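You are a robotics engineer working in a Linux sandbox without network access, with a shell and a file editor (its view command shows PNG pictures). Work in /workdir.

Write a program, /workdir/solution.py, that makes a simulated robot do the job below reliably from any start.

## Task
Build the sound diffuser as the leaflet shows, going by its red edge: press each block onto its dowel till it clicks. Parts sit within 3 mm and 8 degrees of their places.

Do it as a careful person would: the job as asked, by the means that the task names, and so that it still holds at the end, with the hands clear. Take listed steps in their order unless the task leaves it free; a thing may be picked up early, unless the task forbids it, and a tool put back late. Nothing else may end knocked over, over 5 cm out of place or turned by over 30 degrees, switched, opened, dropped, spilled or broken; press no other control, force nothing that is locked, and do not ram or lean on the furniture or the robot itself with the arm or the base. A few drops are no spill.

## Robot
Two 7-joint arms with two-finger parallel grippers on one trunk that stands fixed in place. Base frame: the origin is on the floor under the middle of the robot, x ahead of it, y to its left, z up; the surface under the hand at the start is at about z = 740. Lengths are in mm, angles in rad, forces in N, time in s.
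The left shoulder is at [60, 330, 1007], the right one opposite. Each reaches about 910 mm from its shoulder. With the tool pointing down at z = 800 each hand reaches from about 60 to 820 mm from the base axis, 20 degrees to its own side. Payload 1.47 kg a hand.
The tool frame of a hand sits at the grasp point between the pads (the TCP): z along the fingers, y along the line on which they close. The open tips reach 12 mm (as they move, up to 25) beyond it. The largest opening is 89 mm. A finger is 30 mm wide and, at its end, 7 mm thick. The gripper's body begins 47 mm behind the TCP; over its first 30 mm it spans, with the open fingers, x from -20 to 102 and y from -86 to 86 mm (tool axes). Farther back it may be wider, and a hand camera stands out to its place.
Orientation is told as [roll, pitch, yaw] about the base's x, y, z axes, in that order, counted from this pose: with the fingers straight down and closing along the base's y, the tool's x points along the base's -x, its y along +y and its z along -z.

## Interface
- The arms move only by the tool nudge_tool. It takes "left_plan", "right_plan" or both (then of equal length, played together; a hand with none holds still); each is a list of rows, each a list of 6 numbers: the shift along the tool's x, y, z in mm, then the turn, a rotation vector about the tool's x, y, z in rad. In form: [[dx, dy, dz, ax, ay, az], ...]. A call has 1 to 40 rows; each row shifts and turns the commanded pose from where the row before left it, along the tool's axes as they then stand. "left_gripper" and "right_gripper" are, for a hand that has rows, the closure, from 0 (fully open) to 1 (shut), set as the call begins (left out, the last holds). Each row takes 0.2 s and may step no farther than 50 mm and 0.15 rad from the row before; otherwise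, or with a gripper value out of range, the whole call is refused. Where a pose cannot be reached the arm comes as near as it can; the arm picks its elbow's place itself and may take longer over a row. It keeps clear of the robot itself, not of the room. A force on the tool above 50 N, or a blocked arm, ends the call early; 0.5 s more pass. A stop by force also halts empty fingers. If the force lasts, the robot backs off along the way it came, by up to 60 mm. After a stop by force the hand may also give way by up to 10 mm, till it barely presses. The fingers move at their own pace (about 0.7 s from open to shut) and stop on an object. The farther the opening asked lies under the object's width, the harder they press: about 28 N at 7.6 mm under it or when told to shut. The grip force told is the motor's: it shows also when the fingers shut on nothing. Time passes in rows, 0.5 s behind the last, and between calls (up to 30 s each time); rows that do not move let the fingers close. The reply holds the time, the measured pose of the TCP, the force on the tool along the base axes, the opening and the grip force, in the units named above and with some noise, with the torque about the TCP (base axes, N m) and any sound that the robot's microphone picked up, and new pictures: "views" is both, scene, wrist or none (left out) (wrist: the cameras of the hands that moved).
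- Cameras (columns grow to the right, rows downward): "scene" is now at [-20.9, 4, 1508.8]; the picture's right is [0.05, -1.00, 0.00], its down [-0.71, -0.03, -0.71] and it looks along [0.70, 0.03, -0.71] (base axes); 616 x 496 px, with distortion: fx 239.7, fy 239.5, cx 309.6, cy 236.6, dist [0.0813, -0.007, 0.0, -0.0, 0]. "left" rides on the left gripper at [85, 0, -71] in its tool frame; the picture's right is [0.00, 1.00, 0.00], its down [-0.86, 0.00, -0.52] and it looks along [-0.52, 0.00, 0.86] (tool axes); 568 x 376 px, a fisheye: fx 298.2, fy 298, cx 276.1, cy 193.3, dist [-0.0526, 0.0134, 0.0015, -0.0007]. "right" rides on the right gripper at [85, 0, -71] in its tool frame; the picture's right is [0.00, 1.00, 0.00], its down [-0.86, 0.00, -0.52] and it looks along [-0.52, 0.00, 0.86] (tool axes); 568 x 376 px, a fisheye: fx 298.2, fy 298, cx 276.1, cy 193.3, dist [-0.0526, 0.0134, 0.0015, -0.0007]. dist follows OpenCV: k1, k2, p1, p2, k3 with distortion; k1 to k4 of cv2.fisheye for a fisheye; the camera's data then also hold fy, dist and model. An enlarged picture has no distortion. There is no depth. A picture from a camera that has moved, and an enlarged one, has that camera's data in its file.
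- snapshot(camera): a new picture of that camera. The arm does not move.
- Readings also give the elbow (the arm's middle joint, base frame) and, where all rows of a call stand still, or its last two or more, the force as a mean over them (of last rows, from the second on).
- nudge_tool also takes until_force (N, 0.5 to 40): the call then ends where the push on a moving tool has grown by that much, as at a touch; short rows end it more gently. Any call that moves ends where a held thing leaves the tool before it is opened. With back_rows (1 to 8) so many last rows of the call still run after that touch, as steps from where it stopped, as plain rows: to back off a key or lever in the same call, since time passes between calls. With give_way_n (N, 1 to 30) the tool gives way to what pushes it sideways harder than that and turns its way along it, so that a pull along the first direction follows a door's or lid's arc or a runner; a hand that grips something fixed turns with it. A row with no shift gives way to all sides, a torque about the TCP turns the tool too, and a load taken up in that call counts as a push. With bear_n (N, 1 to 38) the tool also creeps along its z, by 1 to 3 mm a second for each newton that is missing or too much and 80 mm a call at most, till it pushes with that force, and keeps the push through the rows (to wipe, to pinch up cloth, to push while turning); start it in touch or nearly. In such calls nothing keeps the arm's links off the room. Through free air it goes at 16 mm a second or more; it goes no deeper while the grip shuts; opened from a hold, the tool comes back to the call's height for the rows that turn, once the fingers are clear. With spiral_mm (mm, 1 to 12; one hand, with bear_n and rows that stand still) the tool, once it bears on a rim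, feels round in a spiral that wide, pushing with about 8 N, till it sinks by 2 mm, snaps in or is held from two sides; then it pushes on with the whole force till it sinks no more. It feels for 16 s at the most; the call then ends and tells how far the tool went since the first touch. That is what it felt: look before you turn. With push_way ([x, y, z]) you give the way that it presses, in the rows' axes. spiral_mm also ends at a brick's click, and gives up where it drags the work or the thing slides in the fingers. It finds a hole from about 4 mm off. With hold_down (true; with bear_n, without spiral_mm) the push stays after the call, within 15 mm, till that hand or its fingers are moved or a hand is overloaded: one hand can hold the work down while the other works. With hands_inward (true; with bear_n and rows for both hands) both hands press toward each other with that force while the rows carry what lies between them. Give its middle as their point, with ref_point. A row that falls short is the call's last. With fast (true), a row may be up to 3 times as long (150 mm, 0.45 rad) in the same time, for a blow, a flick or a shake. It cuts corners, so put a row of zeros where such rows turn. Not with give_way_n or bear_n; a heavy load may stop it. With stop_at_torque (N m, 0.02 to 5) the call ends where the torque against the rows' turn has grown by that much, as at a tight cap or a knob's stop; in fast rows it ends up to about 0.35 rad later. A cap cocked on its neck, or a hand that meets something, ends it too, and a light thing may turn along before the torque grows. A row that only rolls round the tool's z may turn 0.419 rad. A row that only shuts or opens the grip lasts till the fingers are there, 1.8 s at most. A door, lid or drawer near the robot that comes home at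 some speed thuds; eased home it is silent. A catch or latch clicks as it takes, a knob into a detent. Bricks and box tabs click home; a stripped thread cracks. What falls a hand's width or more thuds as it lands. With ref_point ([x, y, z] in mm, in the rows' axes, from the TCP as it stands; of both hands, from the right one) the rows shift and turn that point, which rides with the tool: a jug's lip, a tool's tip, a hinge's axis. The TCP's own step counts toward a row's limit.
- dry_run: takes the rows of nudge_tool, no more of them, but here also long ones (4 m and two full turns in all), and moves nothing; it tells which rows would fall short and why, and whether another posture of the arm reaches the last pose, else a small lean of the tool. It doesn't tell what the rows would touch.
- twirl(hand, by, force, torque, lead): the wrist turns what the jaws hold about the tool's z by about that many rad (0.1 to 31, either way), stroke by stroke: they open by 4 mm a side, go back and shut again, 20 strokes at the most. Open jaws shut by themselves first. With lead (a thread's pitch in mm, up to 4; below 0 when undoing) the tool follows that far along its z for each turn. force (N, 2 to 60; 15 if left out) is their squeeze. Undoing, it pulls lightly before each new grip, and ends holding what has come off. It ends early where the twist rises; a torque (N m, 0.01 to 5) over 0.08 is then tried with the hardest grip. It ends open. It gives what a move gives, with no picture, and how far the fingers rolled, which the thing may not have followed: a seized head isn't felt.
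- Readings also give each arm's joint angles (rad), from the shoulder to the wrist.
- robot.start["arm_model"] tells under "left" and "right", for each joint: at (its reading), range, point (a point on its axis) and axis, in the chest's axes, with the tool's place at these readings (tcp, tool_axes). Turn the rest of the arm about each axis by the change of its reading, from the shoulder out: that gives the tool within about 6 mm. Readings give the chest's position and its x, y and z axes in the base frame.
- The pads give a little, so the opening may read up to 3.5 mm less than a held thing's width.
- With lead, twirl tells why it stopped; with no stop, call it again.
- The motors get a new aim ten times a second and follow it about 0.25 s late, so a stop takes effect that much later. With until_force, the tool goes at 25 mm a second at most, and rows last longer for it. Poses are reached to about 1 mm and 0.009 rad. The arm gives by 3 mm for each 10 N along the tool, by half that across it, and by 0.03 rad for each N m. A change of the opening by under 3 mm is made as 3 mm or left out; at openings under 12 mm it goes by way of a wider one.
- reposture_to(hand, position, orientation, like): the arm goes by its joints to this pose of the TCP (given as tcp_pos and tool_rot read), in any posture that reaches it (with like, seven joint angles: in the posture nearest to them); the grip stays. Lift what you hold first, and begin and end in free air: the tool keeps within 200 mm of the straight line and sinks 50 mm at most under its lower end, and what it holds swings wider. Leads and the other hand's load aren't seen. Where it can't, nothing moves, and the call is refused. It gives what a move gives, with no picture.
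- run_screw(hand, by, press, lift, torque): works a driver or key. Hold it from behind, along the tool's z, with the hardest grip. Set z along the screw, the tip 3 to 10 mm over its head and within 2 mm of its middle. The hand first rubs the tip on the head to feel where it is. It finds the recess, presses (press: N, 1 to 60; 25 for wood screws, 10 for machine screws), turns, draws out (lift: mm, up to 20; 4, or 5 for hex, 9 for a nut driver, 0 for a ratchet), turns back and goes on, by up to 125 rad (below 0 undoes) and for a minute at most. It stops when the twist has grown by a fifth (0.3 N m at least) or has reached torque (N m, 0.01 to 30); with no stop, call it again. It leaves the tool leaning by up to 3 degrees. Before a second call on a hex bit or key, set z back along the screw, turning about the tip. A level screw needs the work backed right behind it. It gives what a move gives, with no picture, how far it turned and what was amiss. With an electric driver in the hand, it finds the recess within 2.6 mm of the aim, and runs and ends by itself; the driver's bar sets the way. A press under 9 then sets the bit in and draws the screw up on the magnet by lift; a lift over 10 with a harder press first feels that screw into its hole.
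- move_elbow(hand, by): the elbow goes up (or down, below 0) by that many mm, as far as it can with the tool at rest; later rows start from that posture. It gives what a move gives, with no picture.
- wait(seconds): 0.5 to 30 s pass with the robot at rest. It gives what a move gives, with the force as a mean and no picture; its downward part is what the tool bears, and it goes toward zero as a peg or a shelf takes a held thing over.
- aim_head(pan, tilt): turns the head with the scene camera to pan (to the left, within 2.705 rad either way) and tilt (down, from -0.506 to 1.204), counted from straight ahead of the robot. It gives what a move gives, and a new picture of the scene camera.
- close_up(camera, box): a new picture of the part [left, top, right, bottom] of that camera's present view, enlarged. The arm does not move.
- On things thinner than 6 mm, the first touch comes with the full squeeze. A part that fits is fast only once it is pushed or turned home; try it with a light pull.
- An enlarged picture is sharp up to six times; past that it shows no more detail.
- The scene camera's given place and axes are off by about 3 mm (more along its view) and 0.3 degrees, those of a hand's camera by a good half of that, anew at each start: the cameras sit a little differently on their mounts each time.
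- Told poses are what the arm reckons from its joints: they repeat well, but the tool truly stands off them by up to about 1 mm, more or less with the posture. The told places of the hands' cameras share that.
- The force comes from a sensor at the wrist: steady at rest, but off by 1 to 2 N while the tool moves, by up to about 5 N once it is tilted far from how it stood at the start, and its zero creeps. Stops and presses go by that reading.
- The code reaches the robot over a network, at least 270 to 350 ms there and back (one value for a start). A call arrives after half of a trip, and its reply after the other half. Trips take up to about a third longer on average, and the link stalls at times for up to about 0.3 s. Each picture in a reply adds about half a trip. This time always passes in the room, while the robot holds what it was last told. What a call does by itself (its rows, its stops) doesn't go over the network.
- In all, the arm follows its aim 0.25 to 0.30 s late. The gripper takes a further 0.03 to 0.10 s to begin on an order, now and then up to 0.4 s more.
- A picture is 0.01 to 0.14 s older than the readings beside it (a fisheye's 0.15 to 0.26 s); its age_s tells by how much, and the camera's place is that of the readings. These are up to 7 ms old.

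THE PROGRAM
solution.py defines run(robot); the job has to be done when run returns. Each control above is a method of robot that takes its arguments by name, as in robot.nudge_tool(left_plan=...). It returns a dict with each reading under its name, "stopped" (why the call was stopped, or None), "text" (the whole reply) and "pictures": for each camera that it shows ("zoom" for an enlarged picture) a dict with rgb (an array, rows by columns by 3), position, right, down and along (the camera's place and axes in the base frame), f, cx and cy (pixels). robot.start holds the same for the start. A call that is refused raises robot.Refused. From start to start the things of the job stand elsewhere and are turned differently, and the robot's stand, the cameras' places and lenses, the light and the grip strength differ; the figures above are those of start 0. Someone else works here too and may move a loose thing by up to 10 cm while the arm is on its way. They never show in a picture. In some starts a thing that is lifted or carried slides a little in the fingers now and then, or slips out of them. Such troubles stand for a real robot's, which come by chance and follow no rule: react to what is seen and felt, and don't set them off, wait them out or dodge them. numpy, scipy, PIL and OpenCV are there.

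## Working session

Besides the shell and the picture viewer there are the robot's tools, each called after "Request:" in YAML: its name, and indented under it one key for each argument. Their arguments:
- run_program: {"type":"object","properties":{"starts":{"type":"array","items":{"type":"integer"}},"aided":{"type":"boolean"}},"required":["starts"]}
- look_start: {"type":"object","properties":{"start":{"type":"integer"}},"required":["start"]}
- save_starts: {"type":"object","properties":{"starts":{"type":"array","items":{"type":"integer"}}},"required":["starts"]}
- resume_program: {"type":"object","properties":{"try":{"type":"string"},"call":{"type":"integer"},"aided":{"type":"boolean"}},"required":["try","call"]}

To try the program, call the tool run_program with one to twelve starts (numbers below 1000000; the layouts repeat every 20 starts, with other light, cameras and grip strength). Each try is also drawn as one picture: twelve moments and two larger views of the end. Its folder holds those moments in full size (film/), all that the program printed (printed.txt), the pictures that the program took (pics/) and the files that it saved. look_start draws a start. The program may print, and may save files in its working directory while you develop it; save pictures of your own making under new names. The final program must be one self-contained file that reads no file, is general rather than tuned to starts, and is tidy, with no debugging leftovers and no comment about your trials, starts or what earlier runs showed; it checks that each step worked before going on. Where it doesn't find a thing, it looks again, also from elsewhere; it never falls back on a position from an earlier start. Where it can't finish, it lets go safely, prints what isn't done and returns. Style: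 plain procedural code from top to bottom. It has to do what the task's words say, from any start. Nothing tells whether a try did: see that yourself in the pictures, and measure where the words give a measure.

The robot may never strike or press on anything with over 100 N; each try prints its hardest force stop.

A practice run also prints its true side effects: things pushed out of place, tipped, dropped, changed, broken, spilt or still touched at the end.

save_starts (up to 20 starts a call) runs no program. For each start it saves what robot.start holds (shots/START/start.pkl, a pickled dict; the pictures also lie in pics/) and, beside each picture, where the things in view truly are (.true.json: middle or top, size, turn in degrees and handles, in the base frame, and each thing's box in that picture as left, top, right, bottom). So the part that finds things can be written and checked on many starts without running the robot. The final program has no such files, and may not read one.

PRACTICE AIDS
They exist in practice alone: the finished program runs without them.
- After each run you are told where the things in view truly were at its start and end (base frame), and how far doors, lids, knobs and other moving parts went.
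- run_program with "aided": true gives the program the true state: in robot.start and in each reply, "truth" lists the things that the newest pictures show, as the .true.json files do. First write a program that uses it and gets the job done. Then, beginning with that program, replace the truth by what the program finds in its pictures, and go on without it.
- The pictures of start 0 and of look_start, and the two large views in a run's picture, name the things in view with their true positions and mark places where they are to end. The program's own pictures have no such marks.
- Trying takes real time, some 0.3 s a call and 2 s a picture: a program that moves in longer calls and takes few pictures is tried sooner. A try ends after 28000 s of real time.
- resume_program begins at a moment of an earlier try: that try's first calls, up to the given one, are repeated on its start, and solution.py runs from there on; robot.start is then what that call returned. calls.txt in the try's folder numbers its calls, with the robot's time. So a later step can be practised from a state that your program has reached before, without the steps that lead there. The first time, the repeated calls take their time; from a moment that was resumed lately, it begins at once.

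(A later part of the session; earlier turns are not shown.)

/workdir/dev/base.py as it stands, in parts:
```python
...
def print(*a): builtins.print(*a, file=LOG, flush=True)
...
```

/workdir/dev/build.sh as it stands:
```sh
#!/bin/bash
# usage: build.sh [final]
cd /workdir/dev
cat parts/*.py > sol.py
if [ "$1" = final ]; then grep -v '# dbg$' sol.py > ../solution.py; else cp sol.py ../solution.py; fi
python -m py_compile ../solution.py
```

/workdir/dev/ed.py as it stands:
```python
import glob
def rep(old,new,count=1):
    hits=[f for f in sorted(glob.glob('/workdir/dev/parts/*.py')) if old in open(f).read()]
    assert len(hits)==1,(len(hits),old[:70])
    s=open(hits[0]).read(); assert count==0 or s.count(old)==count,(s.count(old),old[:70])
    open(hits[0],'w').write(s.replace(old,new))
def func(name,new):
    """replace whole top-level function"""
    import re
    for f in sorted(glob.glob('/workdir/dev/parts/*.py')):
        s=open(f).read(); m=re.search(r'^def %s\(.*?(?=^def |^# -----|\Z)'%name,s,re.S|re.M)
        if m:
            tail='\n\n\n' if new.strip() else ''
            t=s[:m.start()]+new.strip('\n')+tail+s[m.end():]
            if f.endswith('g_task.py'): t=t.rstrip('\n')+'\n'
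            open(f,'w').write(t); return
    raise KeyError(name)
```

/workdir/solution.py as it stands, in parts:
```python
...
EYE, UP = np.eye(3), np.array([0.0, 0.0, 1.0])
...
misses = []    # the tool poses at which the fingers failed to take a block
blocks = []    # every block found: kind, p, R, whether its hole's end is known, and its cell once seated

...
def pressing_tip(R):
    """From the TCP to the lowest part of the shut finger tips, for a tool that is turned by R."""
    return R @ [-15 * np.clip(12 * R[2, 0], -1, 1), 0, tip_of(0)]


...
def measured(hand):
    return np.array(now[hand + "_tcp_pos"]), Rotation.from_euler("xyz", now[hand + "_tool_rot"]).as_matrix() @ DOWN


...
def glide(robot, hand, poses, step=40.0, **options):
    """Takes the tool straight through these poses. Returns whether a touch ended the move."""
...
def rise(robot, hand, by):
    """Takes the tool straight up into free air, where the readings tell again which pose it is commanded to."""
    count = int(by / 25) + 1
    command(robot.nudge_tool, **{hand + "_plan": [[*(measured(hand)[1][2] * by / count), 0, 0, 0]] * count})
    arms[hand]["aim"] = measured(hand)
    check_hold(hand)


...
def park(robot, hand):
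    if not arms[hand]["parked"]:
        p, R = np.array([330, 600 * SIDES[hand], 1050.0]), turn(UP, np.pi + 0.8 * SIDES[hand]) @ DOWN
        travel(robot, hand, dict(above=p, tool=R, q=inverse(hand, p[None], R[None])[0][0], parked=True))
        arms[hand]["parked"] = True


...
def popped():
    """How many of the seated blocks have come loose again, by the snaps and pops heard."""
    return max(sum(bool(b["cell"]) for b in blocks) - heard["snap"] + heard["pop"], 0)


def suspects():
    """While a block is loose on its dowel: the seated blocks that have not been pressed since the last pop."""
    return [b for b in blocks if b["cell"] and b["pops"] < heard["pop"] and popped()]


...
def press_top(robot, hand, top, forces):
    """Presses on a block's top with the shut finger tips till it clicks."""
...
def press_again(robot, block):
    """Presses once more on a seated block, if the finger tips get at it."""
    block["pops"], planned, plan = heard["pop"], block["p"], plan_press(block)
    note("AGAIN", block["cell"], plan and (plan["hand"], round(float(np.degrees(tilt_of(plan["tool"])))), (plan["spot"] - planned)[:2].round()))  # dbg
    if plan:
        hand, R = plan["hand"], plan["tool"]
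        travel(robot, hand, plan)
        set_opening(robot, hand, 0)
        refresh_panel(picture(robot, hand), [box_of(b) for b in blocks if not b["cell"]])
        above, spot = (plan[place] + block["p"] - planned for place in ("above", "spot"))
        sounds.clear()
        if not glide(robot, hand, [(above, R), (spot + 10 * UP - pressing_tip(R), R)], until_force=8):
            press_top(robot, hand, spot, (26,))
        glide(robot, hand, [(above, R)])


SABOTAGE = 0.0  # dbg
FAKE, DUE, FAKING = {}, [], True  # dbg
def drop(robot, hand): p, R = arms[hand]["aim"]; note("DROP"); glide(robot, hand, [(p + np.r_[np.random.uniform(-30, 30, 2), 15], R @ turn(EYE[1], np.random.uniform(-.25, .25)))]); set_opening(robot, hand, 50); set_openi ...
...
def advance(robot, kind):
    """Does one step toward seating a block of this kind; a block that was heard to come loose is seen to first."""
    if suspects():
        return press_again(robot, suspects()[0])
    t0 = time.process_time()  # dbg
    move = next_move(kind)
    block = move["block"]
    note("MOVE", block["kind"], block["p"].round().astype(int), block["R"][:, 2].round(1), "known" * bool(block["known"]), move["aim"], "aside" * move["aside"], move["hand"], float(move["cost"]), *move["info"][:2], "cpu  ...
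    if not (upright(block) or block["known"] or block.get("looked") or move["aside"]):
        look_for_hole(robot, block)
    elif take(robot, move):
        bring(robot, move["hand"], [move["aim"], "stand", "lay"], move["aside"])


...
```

```bash
cd /workdir
cd runs; for d in 039_start*; do echo "== $d wig $(grep -c WIGGLED $d/log.txt) felt $(grep -c FELT $d/log.txt) noton $(grep -c 'NOT ON' $d/log.txt) realpop $(grep -c 'heard:.*pop' $d/log.txt)"; grep -E "faking|UNCLICKED|FAKE POP" $d/log.txt | cut -c1-60 | tr '\n' ';'; echo; grep -A8 AGAIN $d/log.txt | grep -E "AGAIN| top " | sed -E 's/^[0-9]+ +//; s/array\(//; s/top NO CLICK.*/-> no click/; s/top 26.*/-> CLICK/' | tr '\n' ' ' | cut -c1-520; echo; done
```

```text
== 039_start126 wig 5 felt 2 noton 1 realpop 0
14 faking {(0, 2): 15};141 LEFT UNCLICKED (0, 2);1122 FAKE POP;
AGAIN (2, 1) ('right', 0, [0., 0.])) -> no click AGAIN (0, 0) ('right', 0, [0., 0.])) -> no click AGAIN (0, 3) ('right', 0, [0., 0.])) -> no click AGAIN (2, 0) ('right', 0, [0., 0.])) -> no click AGAIN (2, 3) ('right', 16, [0., 0.])) -> no click AGAIN (1, 4) ('right', 16, [0., 0.])) -> no click AGAIN (2, 2) ('right', 0, [ 4., -2.])) -> no click AGAIN (1, 0) ('right', 0, [0., 0.])) -> no click AGAIN (0, 4) ('right', 0, [0., 0.])) -> no click AGAIN (0, 1) ('right', 0, [0., 0.])) -> no click AGAIN (1, 2) ('right', 0, 

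== 039_start135 wig 1 felt 0 noton 0 realpop 0
14 faking {(1, 1): 6, (2, 2): 15};84 LEFT UNCLICKED (1, 1);465 LEFT UNCLICKED (2, 2);744 FAKE POP;1372 FAKE POP;
AGAIN (2, 2) ('right', 0, [0., 0.])) -> CLICK AGAIN (2, 2) ('right', 0, [-0., -4.])) -> no click AGAIN (1, 0) ('right', 0, [0., 0.])) -> no click AGAIN (1, 1) None AGAIN (0, 2) ('right', 48, [-4.,  4.])) -> no click AGAIN (1, 3) None AGAIN (0, 1) ('right', 0, [0., 0.])) -> no click AGAIN (2, 3) ('right', 0, [0., 0.])) -> no click AGAIN (0, 4) ('right', 0, [0., 0.])) -> no click AGAIN (1, 4) ('right', 0, [0., 0.])) -> no click AGAIN (2, 1) ('right', 16, [0., 0.])) -> no click AGAIN (0, 0) ('right', 0, [0., 0.])) -> 

== 039_start36 wig 3 felt 0 noton 0 realpop 0
15 faking {(1, 3): 11, (0, 2): 13};119 LEFT UNCLICKED (1, 3);184 LEFT UNCLICKED (0, 2);828 FAKE POP;1203 FAKE POP;
AGAIN (0, 0) ('right', 16, [0., 0.])) -> no click AGAIN (1, 0) ('left', 0, [0., 0.])) -> no click AGAIN (2, 3) ('left', 0, [0., 0.])) -> no click AGAIN (2, 2) ('left', 0, [0., 0.])) -> no click AGAIN (1, 4) ('left', 0, [0., 0.])) -> no click AGAIN (2, 0) ('left', 0, [0., 0.])) -> no click AGAIN (0, 1) ('left', 0, [0., 0.])) -> no click AGAIN (1, 3) ('left', 0, [0., 4.])) -> CLICK AGAIN (0, 0) ('left', 0, [0., 0.])) -> no click AGAIN (1, 0) ('left', 0, [0., 0.])) -> no click AGAIN (2, 3) ('left', 0, [0., 0.])) -> no

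== 039_start62 wig 4 felt 0 noton 2 realpop 0
15 faking {(1, 1): 6, (2, 2): 15};82 LEFT UNCLICKED (1, 1);230 LEFT UNCLICKED (2, 2);280 FAKE POP;1162 FAKE POP;
AGAIN (2, 2) ('left', 16, [0., 0.])) -> CLICK AGAIN (2, 3) ('right', 0, [0., 0.])) -> no click AGAIN (1, 4) ('right', 0, [0., 0.])) -> no click AGAIN (2, 1) ('right', 16, [0., 0.])) -> no click AGAIN (1, 2) ('right', 0, [0., 0.])) -> no click AGAIN (2, 2) ('right', 0, [-0., -4.])) -> no click AGAIN (2, 0) ('right', 16, [0., 0.])) -> no click AGAIN (1, 0) ('right', 0, [0., 0.])) -> no click AGAIN (0, 4) ('right', 0, [0., 0.])) -> no click AGAIN (0, 0) ('right', 0, [0., 0.])) -> no click AGAIN (2, 4) ('right', 0, [0.

== 039_start69 wig 5 felt 1 noton 2 realpop 0
13 faking {(1, 3): 11, (0, 2): 13};121 LEFT UNCLICKED (0, 2);169 LEFT UNCLICKED (1, 3);1151 FAKE POP;1343 FAKE POP;
AGAIN (2, 2) ('right', 0, [0., 0.])) -> no click AGAIN (1, 1) ('right', 0, [0., 0.])) -> no click AGAIN (1, 3) ('right', 0, [0., 4.])) -> CLICK AGAIN (2, 2) ('right', 0, [-4.,  0.])) -> no click AGAIN (1, 1) None AGAIN (1, 3) ('right', 0, [-11.,   4.])) -> no click AGAIN (0, 2) ('right', 0, [0., 0.])) -> CLICK 

== 039_start76 wig 3 felt 0 noton 0 realpop 0
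14 faking {(1, 3): 11, (0, 2): 13};116 LEFT UNCLICKED (1, 3);186 LEFT UNCLICKED (0, 2);1014 FAKE POP;1327 FAKE POP;
AGAIN (1, 0) ('left', 0, [0., 0.])) -> no click AGAIN (1, 4) ('left', 0, [0., 0.])) -> no click AGAIN (2, 2) ('left', 0, [0., 0.])) -> no click AGAIN (2, 3) ('left', 0, [0., 0.])) -> no click AGAIN (0, 4) ('left', 0, [0., 0.])) -> no click AGAIN (0, 1) ('left', 0, [0., 0.])) -> no click AGAIN (1, 3) ('left', 0, [0., 4.])) -> CLICK AGAIN (1, 0) ('left', 0, [0., 0.])) -> no click AGAIN (1, 4) ('left', 0, [0., 0.])) -> no click AGAIN (2, 2) ('left', 0, [0., 0.])) -> no click AGAIN (2, 3) ('left', 0, [0., 0.])) -> no c

== 039_start84 wig 3 felt 0 noton 0 realpop 0
13 faking {(0, 2): 15};156 LEFT UNCLICKED (0, 2);1136 FAKE POP;
AGAIN (1, 4) ('right', 0, [0., 0.])) -> no click AGAIN (0, 3) ('right', 0, [0., 0.])) -> no click AGAIN (2, 3) ('right', 0, [0., 0.])) -> no click AGAIN (0, 0) ('right', 0, [0., 0.])) -> no click AGAIN (0, 1) ('right', 0, [0., 0.])) -> no click AGAIN (2, 0) ('right', 16, [0., 0.])) -> no click AGAIN (2, 2) ('right', 0, [ 0., -4.])) -> no click AGAIN (1, 0) ('right', 0, [0., 0.])) -> no click AGAIN (1, 2) ('right', 0, [0., 0.])) -> no click AGAIN (2, 4) ('right', 0, [0., 0.])) -> no click AGAIN (2, 1) ('right', 16, 

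== 039_start87 wig 5 felt 1 noton 1 realpop 0
16 faking {(0, 2): 15};183 LEFT UNCLICKED (0, 2);1540 FAKE POP;
AGAIN (1, 3) None AGAIN (0, 2) ('right', 48, [-4.,  4.])) -> CLICK 
```

```bash
cd /workdir/runs; python - <<'E'
import glob,re,collections
C=collections.Counter(); offs=[]
for f in sorted(glob.glob("039_*/log.txt")):
    L=open(f).read().split("\n")
    for i,l in enumerate(L):
        if "lowered to" in l:
            m=re.search(r"lowered to (\S+) (\[.*?\])",l); seq=[]; j=i+1; t=int(l.split()[0])
            while j<len(L) and not re.search("MOVE|lowered to|travel|AGAIN",L[j]):
                x=re.search(r"^(\d+)\s+(pushed|FELT|WIGGLED) (\S+) \[\s*(\S+)\s+(\S+)\s*\]",L[j])
                if x:
                    o=(float(x[4])**2+float(x[5])**2)**.5
                    seq.append("%s%s/%.1f/%d"%(x[2][0],x[3],o,int(x[1])-t)); t=int(x[1])
                    if x[2]=="WIGGLED": offs.append(round(o,1))
                if "NOT ON" in L[j]: seq.append("NOTON")
                if "NO CLICK" in L[j]: seq.append("NOCLICK")
                if "TROUBLE" in L[j]: seq.append("TROUBLE")
                j+=1
            k="".join(s[0] for s in seq); C[k]+=1
            if k not in("p","pWp"): print(f[9:12],m[1],m[2].replace(" ",""),*seq)
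print(C); print(sorted(offs))
E
```

```text
126 7.2 [0,0,0,0] p7.2/0.2/1 W7.3/0.3/3 p6.3/0.2/2 W6.9/0.9/2 p6.3/0.5/2 W6.8/1.3/2 NOTON
126 29.1 [30,0,0,0] F0.86/1.1/4 p0.86/0.9/1
126 28.2 [30,30,55,30] F0.61/0.6/5 p0.71/1.2/2
36/ 6.3 [0,0,0,0] p6.2/0.2/2 W6.1/0.6/2 p5.3/0.6/2 W0.48/1.3/2 p0.68/1.4/2
62/ 4.5 [0,0,0,55] p3.0/1.0/2 NOTON
62/ 3.9 [0,55,0,30] p2.6/0.7/1 NOTON
69/ 7.0 [0,0,0,0] p6.8/0.4/2 W7.0/0.5/2 p6.3/0.4/2 W1.19/0.3/3 p1.59/0.5/1
69/ 28.8 [30,0,30,0] F-0.3/1.6/4 p-0.3/1.6/2
69/ 28.0 [0,0,0,0] NOTON
69/ 4.3 [0,55,0,30] p3.8/0.9/2 NOTON
87/ 6.3 [0,0,0,0] p6.1/0.0/2 W6.3/0.4/2 p5.6/0.4/2 W0.65/0.5/3 p0.95/0.5/1
87/ 6.5 [0,0,0,0] p6.5/0.3/2 W6.2/0.9/2 p2.9/3.5/2 NOTON
87/ 29.5 [30,30,55,30] F0.085/1.0/5 p0.085/1.0/2
Counter({'p': 94, 'pWp': 19, 'Fp': 4, 'pWpWp': 3, 'pN': 3, 'pWpWpWN': 1, 'N': 1, 'pWpN': 1})
[0.2, 0.2, 0.3, 0.3, 0.3, 0.4, 0.4, 0.4, 0.4, 0.4, 0.5, 0.5, 0.5, 0.6, 0.6, 0.7, 0.8, 0.9, 0.9, 0.9, 0.9, 0.9, 1.1, 1.2, 1.3, 1.3, 1.4, 1.4, 1.7]
```

```bash
cd /workdir/runs; grep -B12 "TROUBLE there is no place" 039_start62/log.txt | cut -c1-150; echo; grep -B11 "TROUBLE the block is not seen" 039_start87/log.txt | cut -c1-150; echo; grep -B4 -A6 "NOT ON" 039_start87/log.txt | cut -c1-130; echo; grep -h -A6 "AGAIN (0, 2) ('[a-z]*', 48" 039_start{126,84,36}/log.txt | grep -E "AGAIN|panel|top|reply" | cut -c1-140; grep -hc "reply:" 039_*/log.txt | tr '\n' ' '
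```

```text
950    panel [-1.  -0.7  2.5] [0.001] 0.88
957    lowered to 5.7 [30, 30, 55, 30] [-0.5  0.4  5.7] [-2.2  0.3  4.3]
959    pushed -0.83 [-1.11 -0.33] [-2.5 -1.8 -0.9] ['snap']
965 MOVE 3 [821  15 771] [0.1 1.  0. ]  lay  right 9.6 tilt 32 lean 12 skew 0.0 span 38 room 8.3 open 64 None cpu 0.6
965    travel left [811.9 108.9 824.6] stops 2 room 18.0 peak 952
970    refresh [-1.7  2.8  0.5] 0.96 0.75 0.042
970    hole 3 side 4.4737943e-05 -0.0003511354
970 MOVE 3 [819  17 771] [0.1 1.  0. ] known lay  right 9.9 tilt 32 lean 12 skew 0.0 span 38 room 8.3 open 64 None cpu 0.6
970    travel left [ 330.  600. 1050.] stops 1 room 18.0 peak 1050
976    travel right [795.7 -30.  851.3] stops 1 room 18.0 peak 1051
983    refresh [ 2.3  1.8 -3.8] 0.93 0.82 0.048
991    grip ODD [ 5.5  0.3 13.7] [0.26] 0.74 38.7
991 TROUBLE there is no place for the block as it sits in the fingers

875    pushed 0.48 [0.193 0.201] [-0.7  0.3  0.9] []
875    grip [-0.56 -0.08  0.36] [-0.003] 1.0 38.1
885    top 26 [ 1.03 -0.49 -0.59] [-1.8  0.2  1.6] ['snap']
887 MOVE 2 [687 221 771] [-1.   0.1 -0. ]  lay  left 0.53 tilt 0 lean 0 skew 0.0 span 38 room 9.0 open 56 None cpu 0.9
887    travel left [622.2 253.3 829. ] stops 2 room 18.0 peak 914
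895    refresh [ 1.6 -3.7  0.5] 0.83 0.65 0.057
895    travel left [735.3 210.7 836.3] stops 2 room 18.0 peak 866
902    refresh [-3.4  4.5  0.1] 0.92 0.54 0.042
902 MOVE 2 [686 222 771] [-1.   0.1 -0. ]  lay  left 0.53 tilt 0 lean 0 skew 0.0 span 38 room 9.0 open 56 None cpu 0.9
902    travel left [686.2 221.5 845.1] stops 1 room 18.0 peak 845
907    refresh [ 0.27 -0.15 -0.7 ] 1.0 0.86 0.019
914 TROUBLE the block is not seen in the fingers

728    pushed 6.5 [-0.08  0.32] [ 0.3 -0.5 -0.2] []
730    WIGGLED 6.2 [0.56 0.72] [-4.5 -2.5  9.6] []
732    pushed 2.9 [3.5 0.5] [ 0.1 -0.5 -1.3] []
732    grip [-1.8 -0.5 -3.4] [-0.109] 0.93 38.1
732    NOT ON 6.4
734    grip [0.19 0.32 1.02] [-0.006] 0.99 38.1
734    panel [ 0.01  0.32 -0.71] [0.] 0.86
739    lowered to 5.5 [0, 0, 0, 0] [-0.2 -0.   5.5] [ 0.3 -0.3 -0.9]
742    pushed 0.76 [-0.289  0.171] [-1.  -0.5  1.2] []
742    grip [ 0.33  0.   -0.17] [-0.004] 0.97 38.1
751    top 26 [ 2.  -0.2  0.5] [-1.  -1.2  2.8] ['snap']

1344 AGAIN (0, 2) ('right', 48, array([-5., -2.]))
1344    travel right [578.3 -34.6 949.4] stops 1 room 18.0 peak 1021
1352    panel [ 1.14 -0.23  0.28] [0.] 0.92
1364    top 26 [1.15 1.02 0.64] [-0.6 -0.6  0.7] ['snap']
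1370    travel right [ 330. -600. 1050.] stops 1 room 18.0 peak 1050
1366 AGAIN (0, 2) ('right', 48, array([-4.,  4.]))
1366    travel right [578.1 -48.  949.4] stops 1 room 18.0 peak 1035
1375    panel [-0.4  3.4 -3. ] [-0.002] 0.86
1388    top 26 [0.04 0.44 0.54] [-0.8  0.7  1.6] ['snap']
1393    travel right [ 330. -600. 1050.] stops 1 room 18.0 peak 1158
2 2 0 0 6 1 0 4 
```

```bash
cd /workdir/dev; cat > e5.py <<'E'
from ed import *
rep('''        if not glide(robot, hand, [(above, R), (spot + 10 * UP - pressing_tip(R), R)], until_force=8):
            press_top(robot, hand, spot, (26,))
        glide(robot, hand, [(above, R)])
''','''        try:
            if not glide(robot, hand, [(above, R), (spot + 10 * UP - pressing_tip(R), R)], until_force=8):
                press_top(robot, hand, spot, (26,))
        finally:
            rise(robot, hand, max(above[2] - measured(hand)[0][2], 0))
''')
rep('''press_again(robot, suspects()[0])''','''press_again(robot, min(suspects(), key=lambda b: b["kind"]))''')
rep('''FAKE, DUE, FAKING = {}, [], True  # dbg''','''FAKE, DUE, FAKING = {}, [], False  # dbg''')
rep('''blocks = []    # every block found: kind, p, R, whether its hole's end is known, and its cell once seated''',
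    '''blocks = []    # every block found: kind, p, R, whether its hole's end is known; once seated, its cell and the pops till then''')
E
python e5.py; ./build.sh; cat >> ../solution.py <<'E'


whole_run, whole_advance = run, advance


def advance(robot, kind):
    if sum(bool(b["cell"]) for b in blocks) > 3 and not suspects():
        raise StopIteration
    whole_advance(robot, kind)


def run(robot):
    FAKE.update({(1, 3): 4})
    try:
        whole_run(robot)
    except StopIteration:
        park(robot, "left"); park(robot, "right")
        print("loose:", popped(), heard)
E
```

```text
(no output)
```

Request:
run_program:
  starts: [62,84]

```text
start 62: the program ran to its end; ended at 256 s after 146 calls; force stops 0; side effects: none; picture: runs/040_start62/film.png
truly, at the start (base frame, mm): diffuser backing panel middle [616.0, -100.0, 765.0], turned -90.0 degrees; tall diffuser block middle [820.0, 18.0, 771.0], turned 11.0 degrees; tall diffuser block middle [790.0, -265.0, 771.0], turned 81.0 degrees; tall diffuser block middle [782.0, 112.0, 771.0], turned -92.0 degrees; tall diffuser block middle [779.0, -351.0, 771.0], turned -73.0 degrees; high diffuser block middle [703.0, 68.0, 771.0], turned -69.0 degrees; high diffuser block middle [703.0, -271.0, 771.0], turned -90.0 degrees; high diffuser block middle [684.0, 132.0, 792.0], turned -90.0 degrees; high diffuser block middle [684.0, -332.0, 792.0], turned -90.0 degrees; low diffuser block middle [678.0, -449.0, 771.0], turned 156.0 degrees; low diffuser block middle [684.0, 204.0, 779.0], turned -90.0 degrees; low diffuser block middle [609.0, 60.0, 779.0], turned -90.0 degrees; low diffuser block middle [609.0, -260.0, 779.0], turned -90.0 degrees; short diffuser block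 middle [589.0, 123.0, 767.0], turned 81.0 degrees; short diffuser block middle [597.0, -384.0, 767.0], turned -99.0 degrees; short diffuser block middle [631.0, 264.0, 767.0], turned -131.0 degrees
truly, at the end (base frame, mm): diffuser backing panel middle [618.0, -101.0, 765.0], turned -90.0 degrees; tall diffuser block middle [820.0, 18.0, 771.0], turned 11.0 degrees; tall diffuser block middle [790.0, -266.0, 771.0], turned 81.0 degrees; tall diffuser block middle [782.0, 112.0, 771.0], turned -93.0 degrees; tall diffuser block middle [779.0, -351.0, 771.0], turned -73.0 degrees; high diffuser block middle [703.0, 68.0, 771.0], turned -69.0 degrees; high diffuser block middle [703.0, -271.0, 771.0], turned -90.0 degrees; high diffuser block middle [684.0, 132.0, 792.0], turned -90.0 degrees; high diffuser block middle [684.0, -332.0, 792.0], turned -90.0 degrees; low diffuser block middle [678.0, -449.0, 771.0], turned 156.0 degrees; low diffuser block middle [684.0, 204.0, 779.0], turned -90.0 degrees; low diffuser block middle [626.0, -23.0, 798.0], turned -90.0 degrees; low diffuser block middle [609.0, -260.0, 779.0], turned -90.0 degrees; short diffuser block middle [587.0, -101.0, 785.0], turned 90.0 degrees; short diffuser block middle [626.0, -62.0, 785.0], turned -90.0 degrees; short diffuser block middle [626.0, -140.0, 785.0], turned -90.0 degrees
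loose: 0 {'snap': 5, 'pop': 1}

start 84: the program ran to its end; ended at 223 s after 133 calls; force stops 0; side effects: none; picture: runs/040_start84/film.png
truly, at the start (base frame, mm): diffuser backing panel middle [616.0, -50.0, 765.0], turned -90.0 degrees; tall diffuser block middle [759.0, 110.0, 804.0], turned -90.0 degrees; tall diffuser block middle [759.0, -210.0, 804.0], turned -90.0 degrees; tall diffuser block middle [772.0, 197.0, 771.0], turned -72.0 degrees; tall diffuser block middle [791.0, -275.0, 771.0], turned -98.0 degrees; high diffuser block middle [682.0, 127.0, 771.0], turned -171.0 degrees; high diffuser block middle [734.0, -132.0, 771.0], turned -91.0 degrees; high diffuser block middle [684.0, 182.0, 792.0], turned -90.0 degrees; high diffuser block middle [684.0, -227.0, 771.0], turned -159.0 degrees; low diffuser block middle [742.0, -379.0, 771.0], turned 160.0 degrees; low diffuser block middle [677.0, 304.0, 771.0], turned 160.0 degrees; low diffuser block middle [572.0, 120.0, 771.0], turned 88.0 degrees; low diffuser block middle [609.0, -210.0, 779.0], turned -90.0 degrees; short diffuser block middle [563.0, 185.0, 767.0], turned 162.0 degrees; short diffuser block middle [603.0, -268.0, 767.0], turned 112.0 degrees; short diffuser block middle [533.0, 283.0, 767.0], turned -154.0 degrees
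truly, at the end (base frame, mm): diffuser backing panel middle [616.0, -50.0, 765.0], turned -90.0 degrees; tall diffuser block middle [759.0, 110.0, 804.0], turned -90.0 degrees; tall diffuser block middle [759.0, -210.0, 804.0], turned -90.0 degrees; tall diffuser block middle [772.0, 197.0, 771.0], turned -71.0 degrees; tall diffuser block middle [791.0, -275.0, 771.0], turned -97.0 degrees; high diffuser block middle [682.0, 127.0, 771.0], turned -171.0 degrees; high diffuser block middle [734.0, -132.0, 771.0], turned -91.0 degrees; high diffuser block middle [684.0, 182.0, 792.0], turned -90.0 degrees; high diffuser block middle [684.0, -227.0, 771.0], turned -159.0 degrees; low diffuser block middle [742.0, -379.0, 771.0], turned 160.0 degrees; low diffuser block middle [677.0, 304.0, 771.0], turned 160.0 degrees; low diffuser block middle [572.0, 120.0, 771.0], turned 88.0 degrees; low diffuser block middle [663.0, -49.0, 798.0], turned -90.0 degrees; short diffuser block middle [625.0, -89.0, 785.0], turned 90.0 degrees; short diffuser block middle [585.0, -50.0, 785.0], turned -179.0 degrees; short diffuser block middle [624.0, -11.0, 785.0], turned 180.0 degrees
loose: 0 {'snap': 5, 'pop': 1}
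```

```bash
cd /workdir/dev; ./build.sh final; python lint.py; grep -nE "FAKE|DUE|dbg|note\(" ../solution.py; diff final_033.py ../solution.py | grep -c '^[<>]'; diff final_033.py ../solution.py | grep '^>' | cut -c3-135 | sed -n '52,125p'; python -m pyflakes ../solution.py 2>&1 | head -5; cp ../solution.py final_041.py; rm -rf parts_041; cp -r parts parts_041; md5sum ../solution.py
```

```text
unused top ['run']
1609 lines; over 130: []
[]
127


def suspects():
    """While a block is loose on its dowel: the seated blocks that have not been pressed since the last pop."""
    return [b for b in blocks if b["cell"] and b["pops"] < heard["pop"] and popped()]


def press_top(robot, hand, top, forces):
    glide(robot, hand, [(top + 8 * UP - pressing_tip(R), R)])
    for force in forces:
    """Slips the held block onto the dowel of this cell with a light hand. Returns the place of the dowel's foot.

    Down at the dowel a wide search comes last, as it may lever a neighbour loose."""
    for low_search in (wiggle, wiggle, feel_round):
        level = refresh_panel(pic, around)
        foot = np.r_[cell_pose(cell)[0][:2], level]
            search = feel_round
                search = low_search
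            if "snap" in sounds or not DOWEL / 2 <= soles_height(hand, foot) < highest + 6:
            search(robot, hand)
        if "snap" not in sounds:
        if "snap" in sounds or soles_height(hand, foot) < DOWEL / 2:
        press_top(robot, hand, foot + UP * length, (26, 36))
        if "snap" in sounds:
            block.update(cell=cell, pops=heard["pop"] if clicked() else -1)
def press_again(robot, block):
    """Presses once more on a seated block, if the finger tips get at it."""
    block["pops"], planned, plan = heard["pop"], block["p"], plan_press(block)
    if plan:
        hand, R = plan["hand"], plan["tool"]
        travel(robot, hand, plan)
        set_opening(robot, hand, 0)
        refresh_panel(picture(robot, hand), [box_of(b) for b in blocks if not b["cell"]])
        above, spot = (plan[place] + block["p"] - planned for place in ("above", "spot"))
        sounds.clear()
        try:
            if not glide(robot, hand, [(above, R), (spot + 10 * UP - pressing_tip(R), R)], until_force=8):
                press_top(robot, hand, spot, (26,))
        finally:
            rise(robot, hand, max(above[2] - measured(hand)[0][2], 0))


    """Does one step toward seating a block of this kind; a block that was heard to come loose is seen to first."""
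    if suspects():
        return press_again(robot, min(suspects(), key=lambda b: b["kind"]))
        for _ in range(65):
            if not (left or suspects()) or fruitless > 4:
    heard.update(snap=0, pop=0)
    if popped():
        print("Not done: blocks that came loose on their dowels and did not click again:", popped())
    if not (left or popped()):
python3.13: No module named pyflakes
db3abd744395780688c58925177ca338  ../solution.py
```

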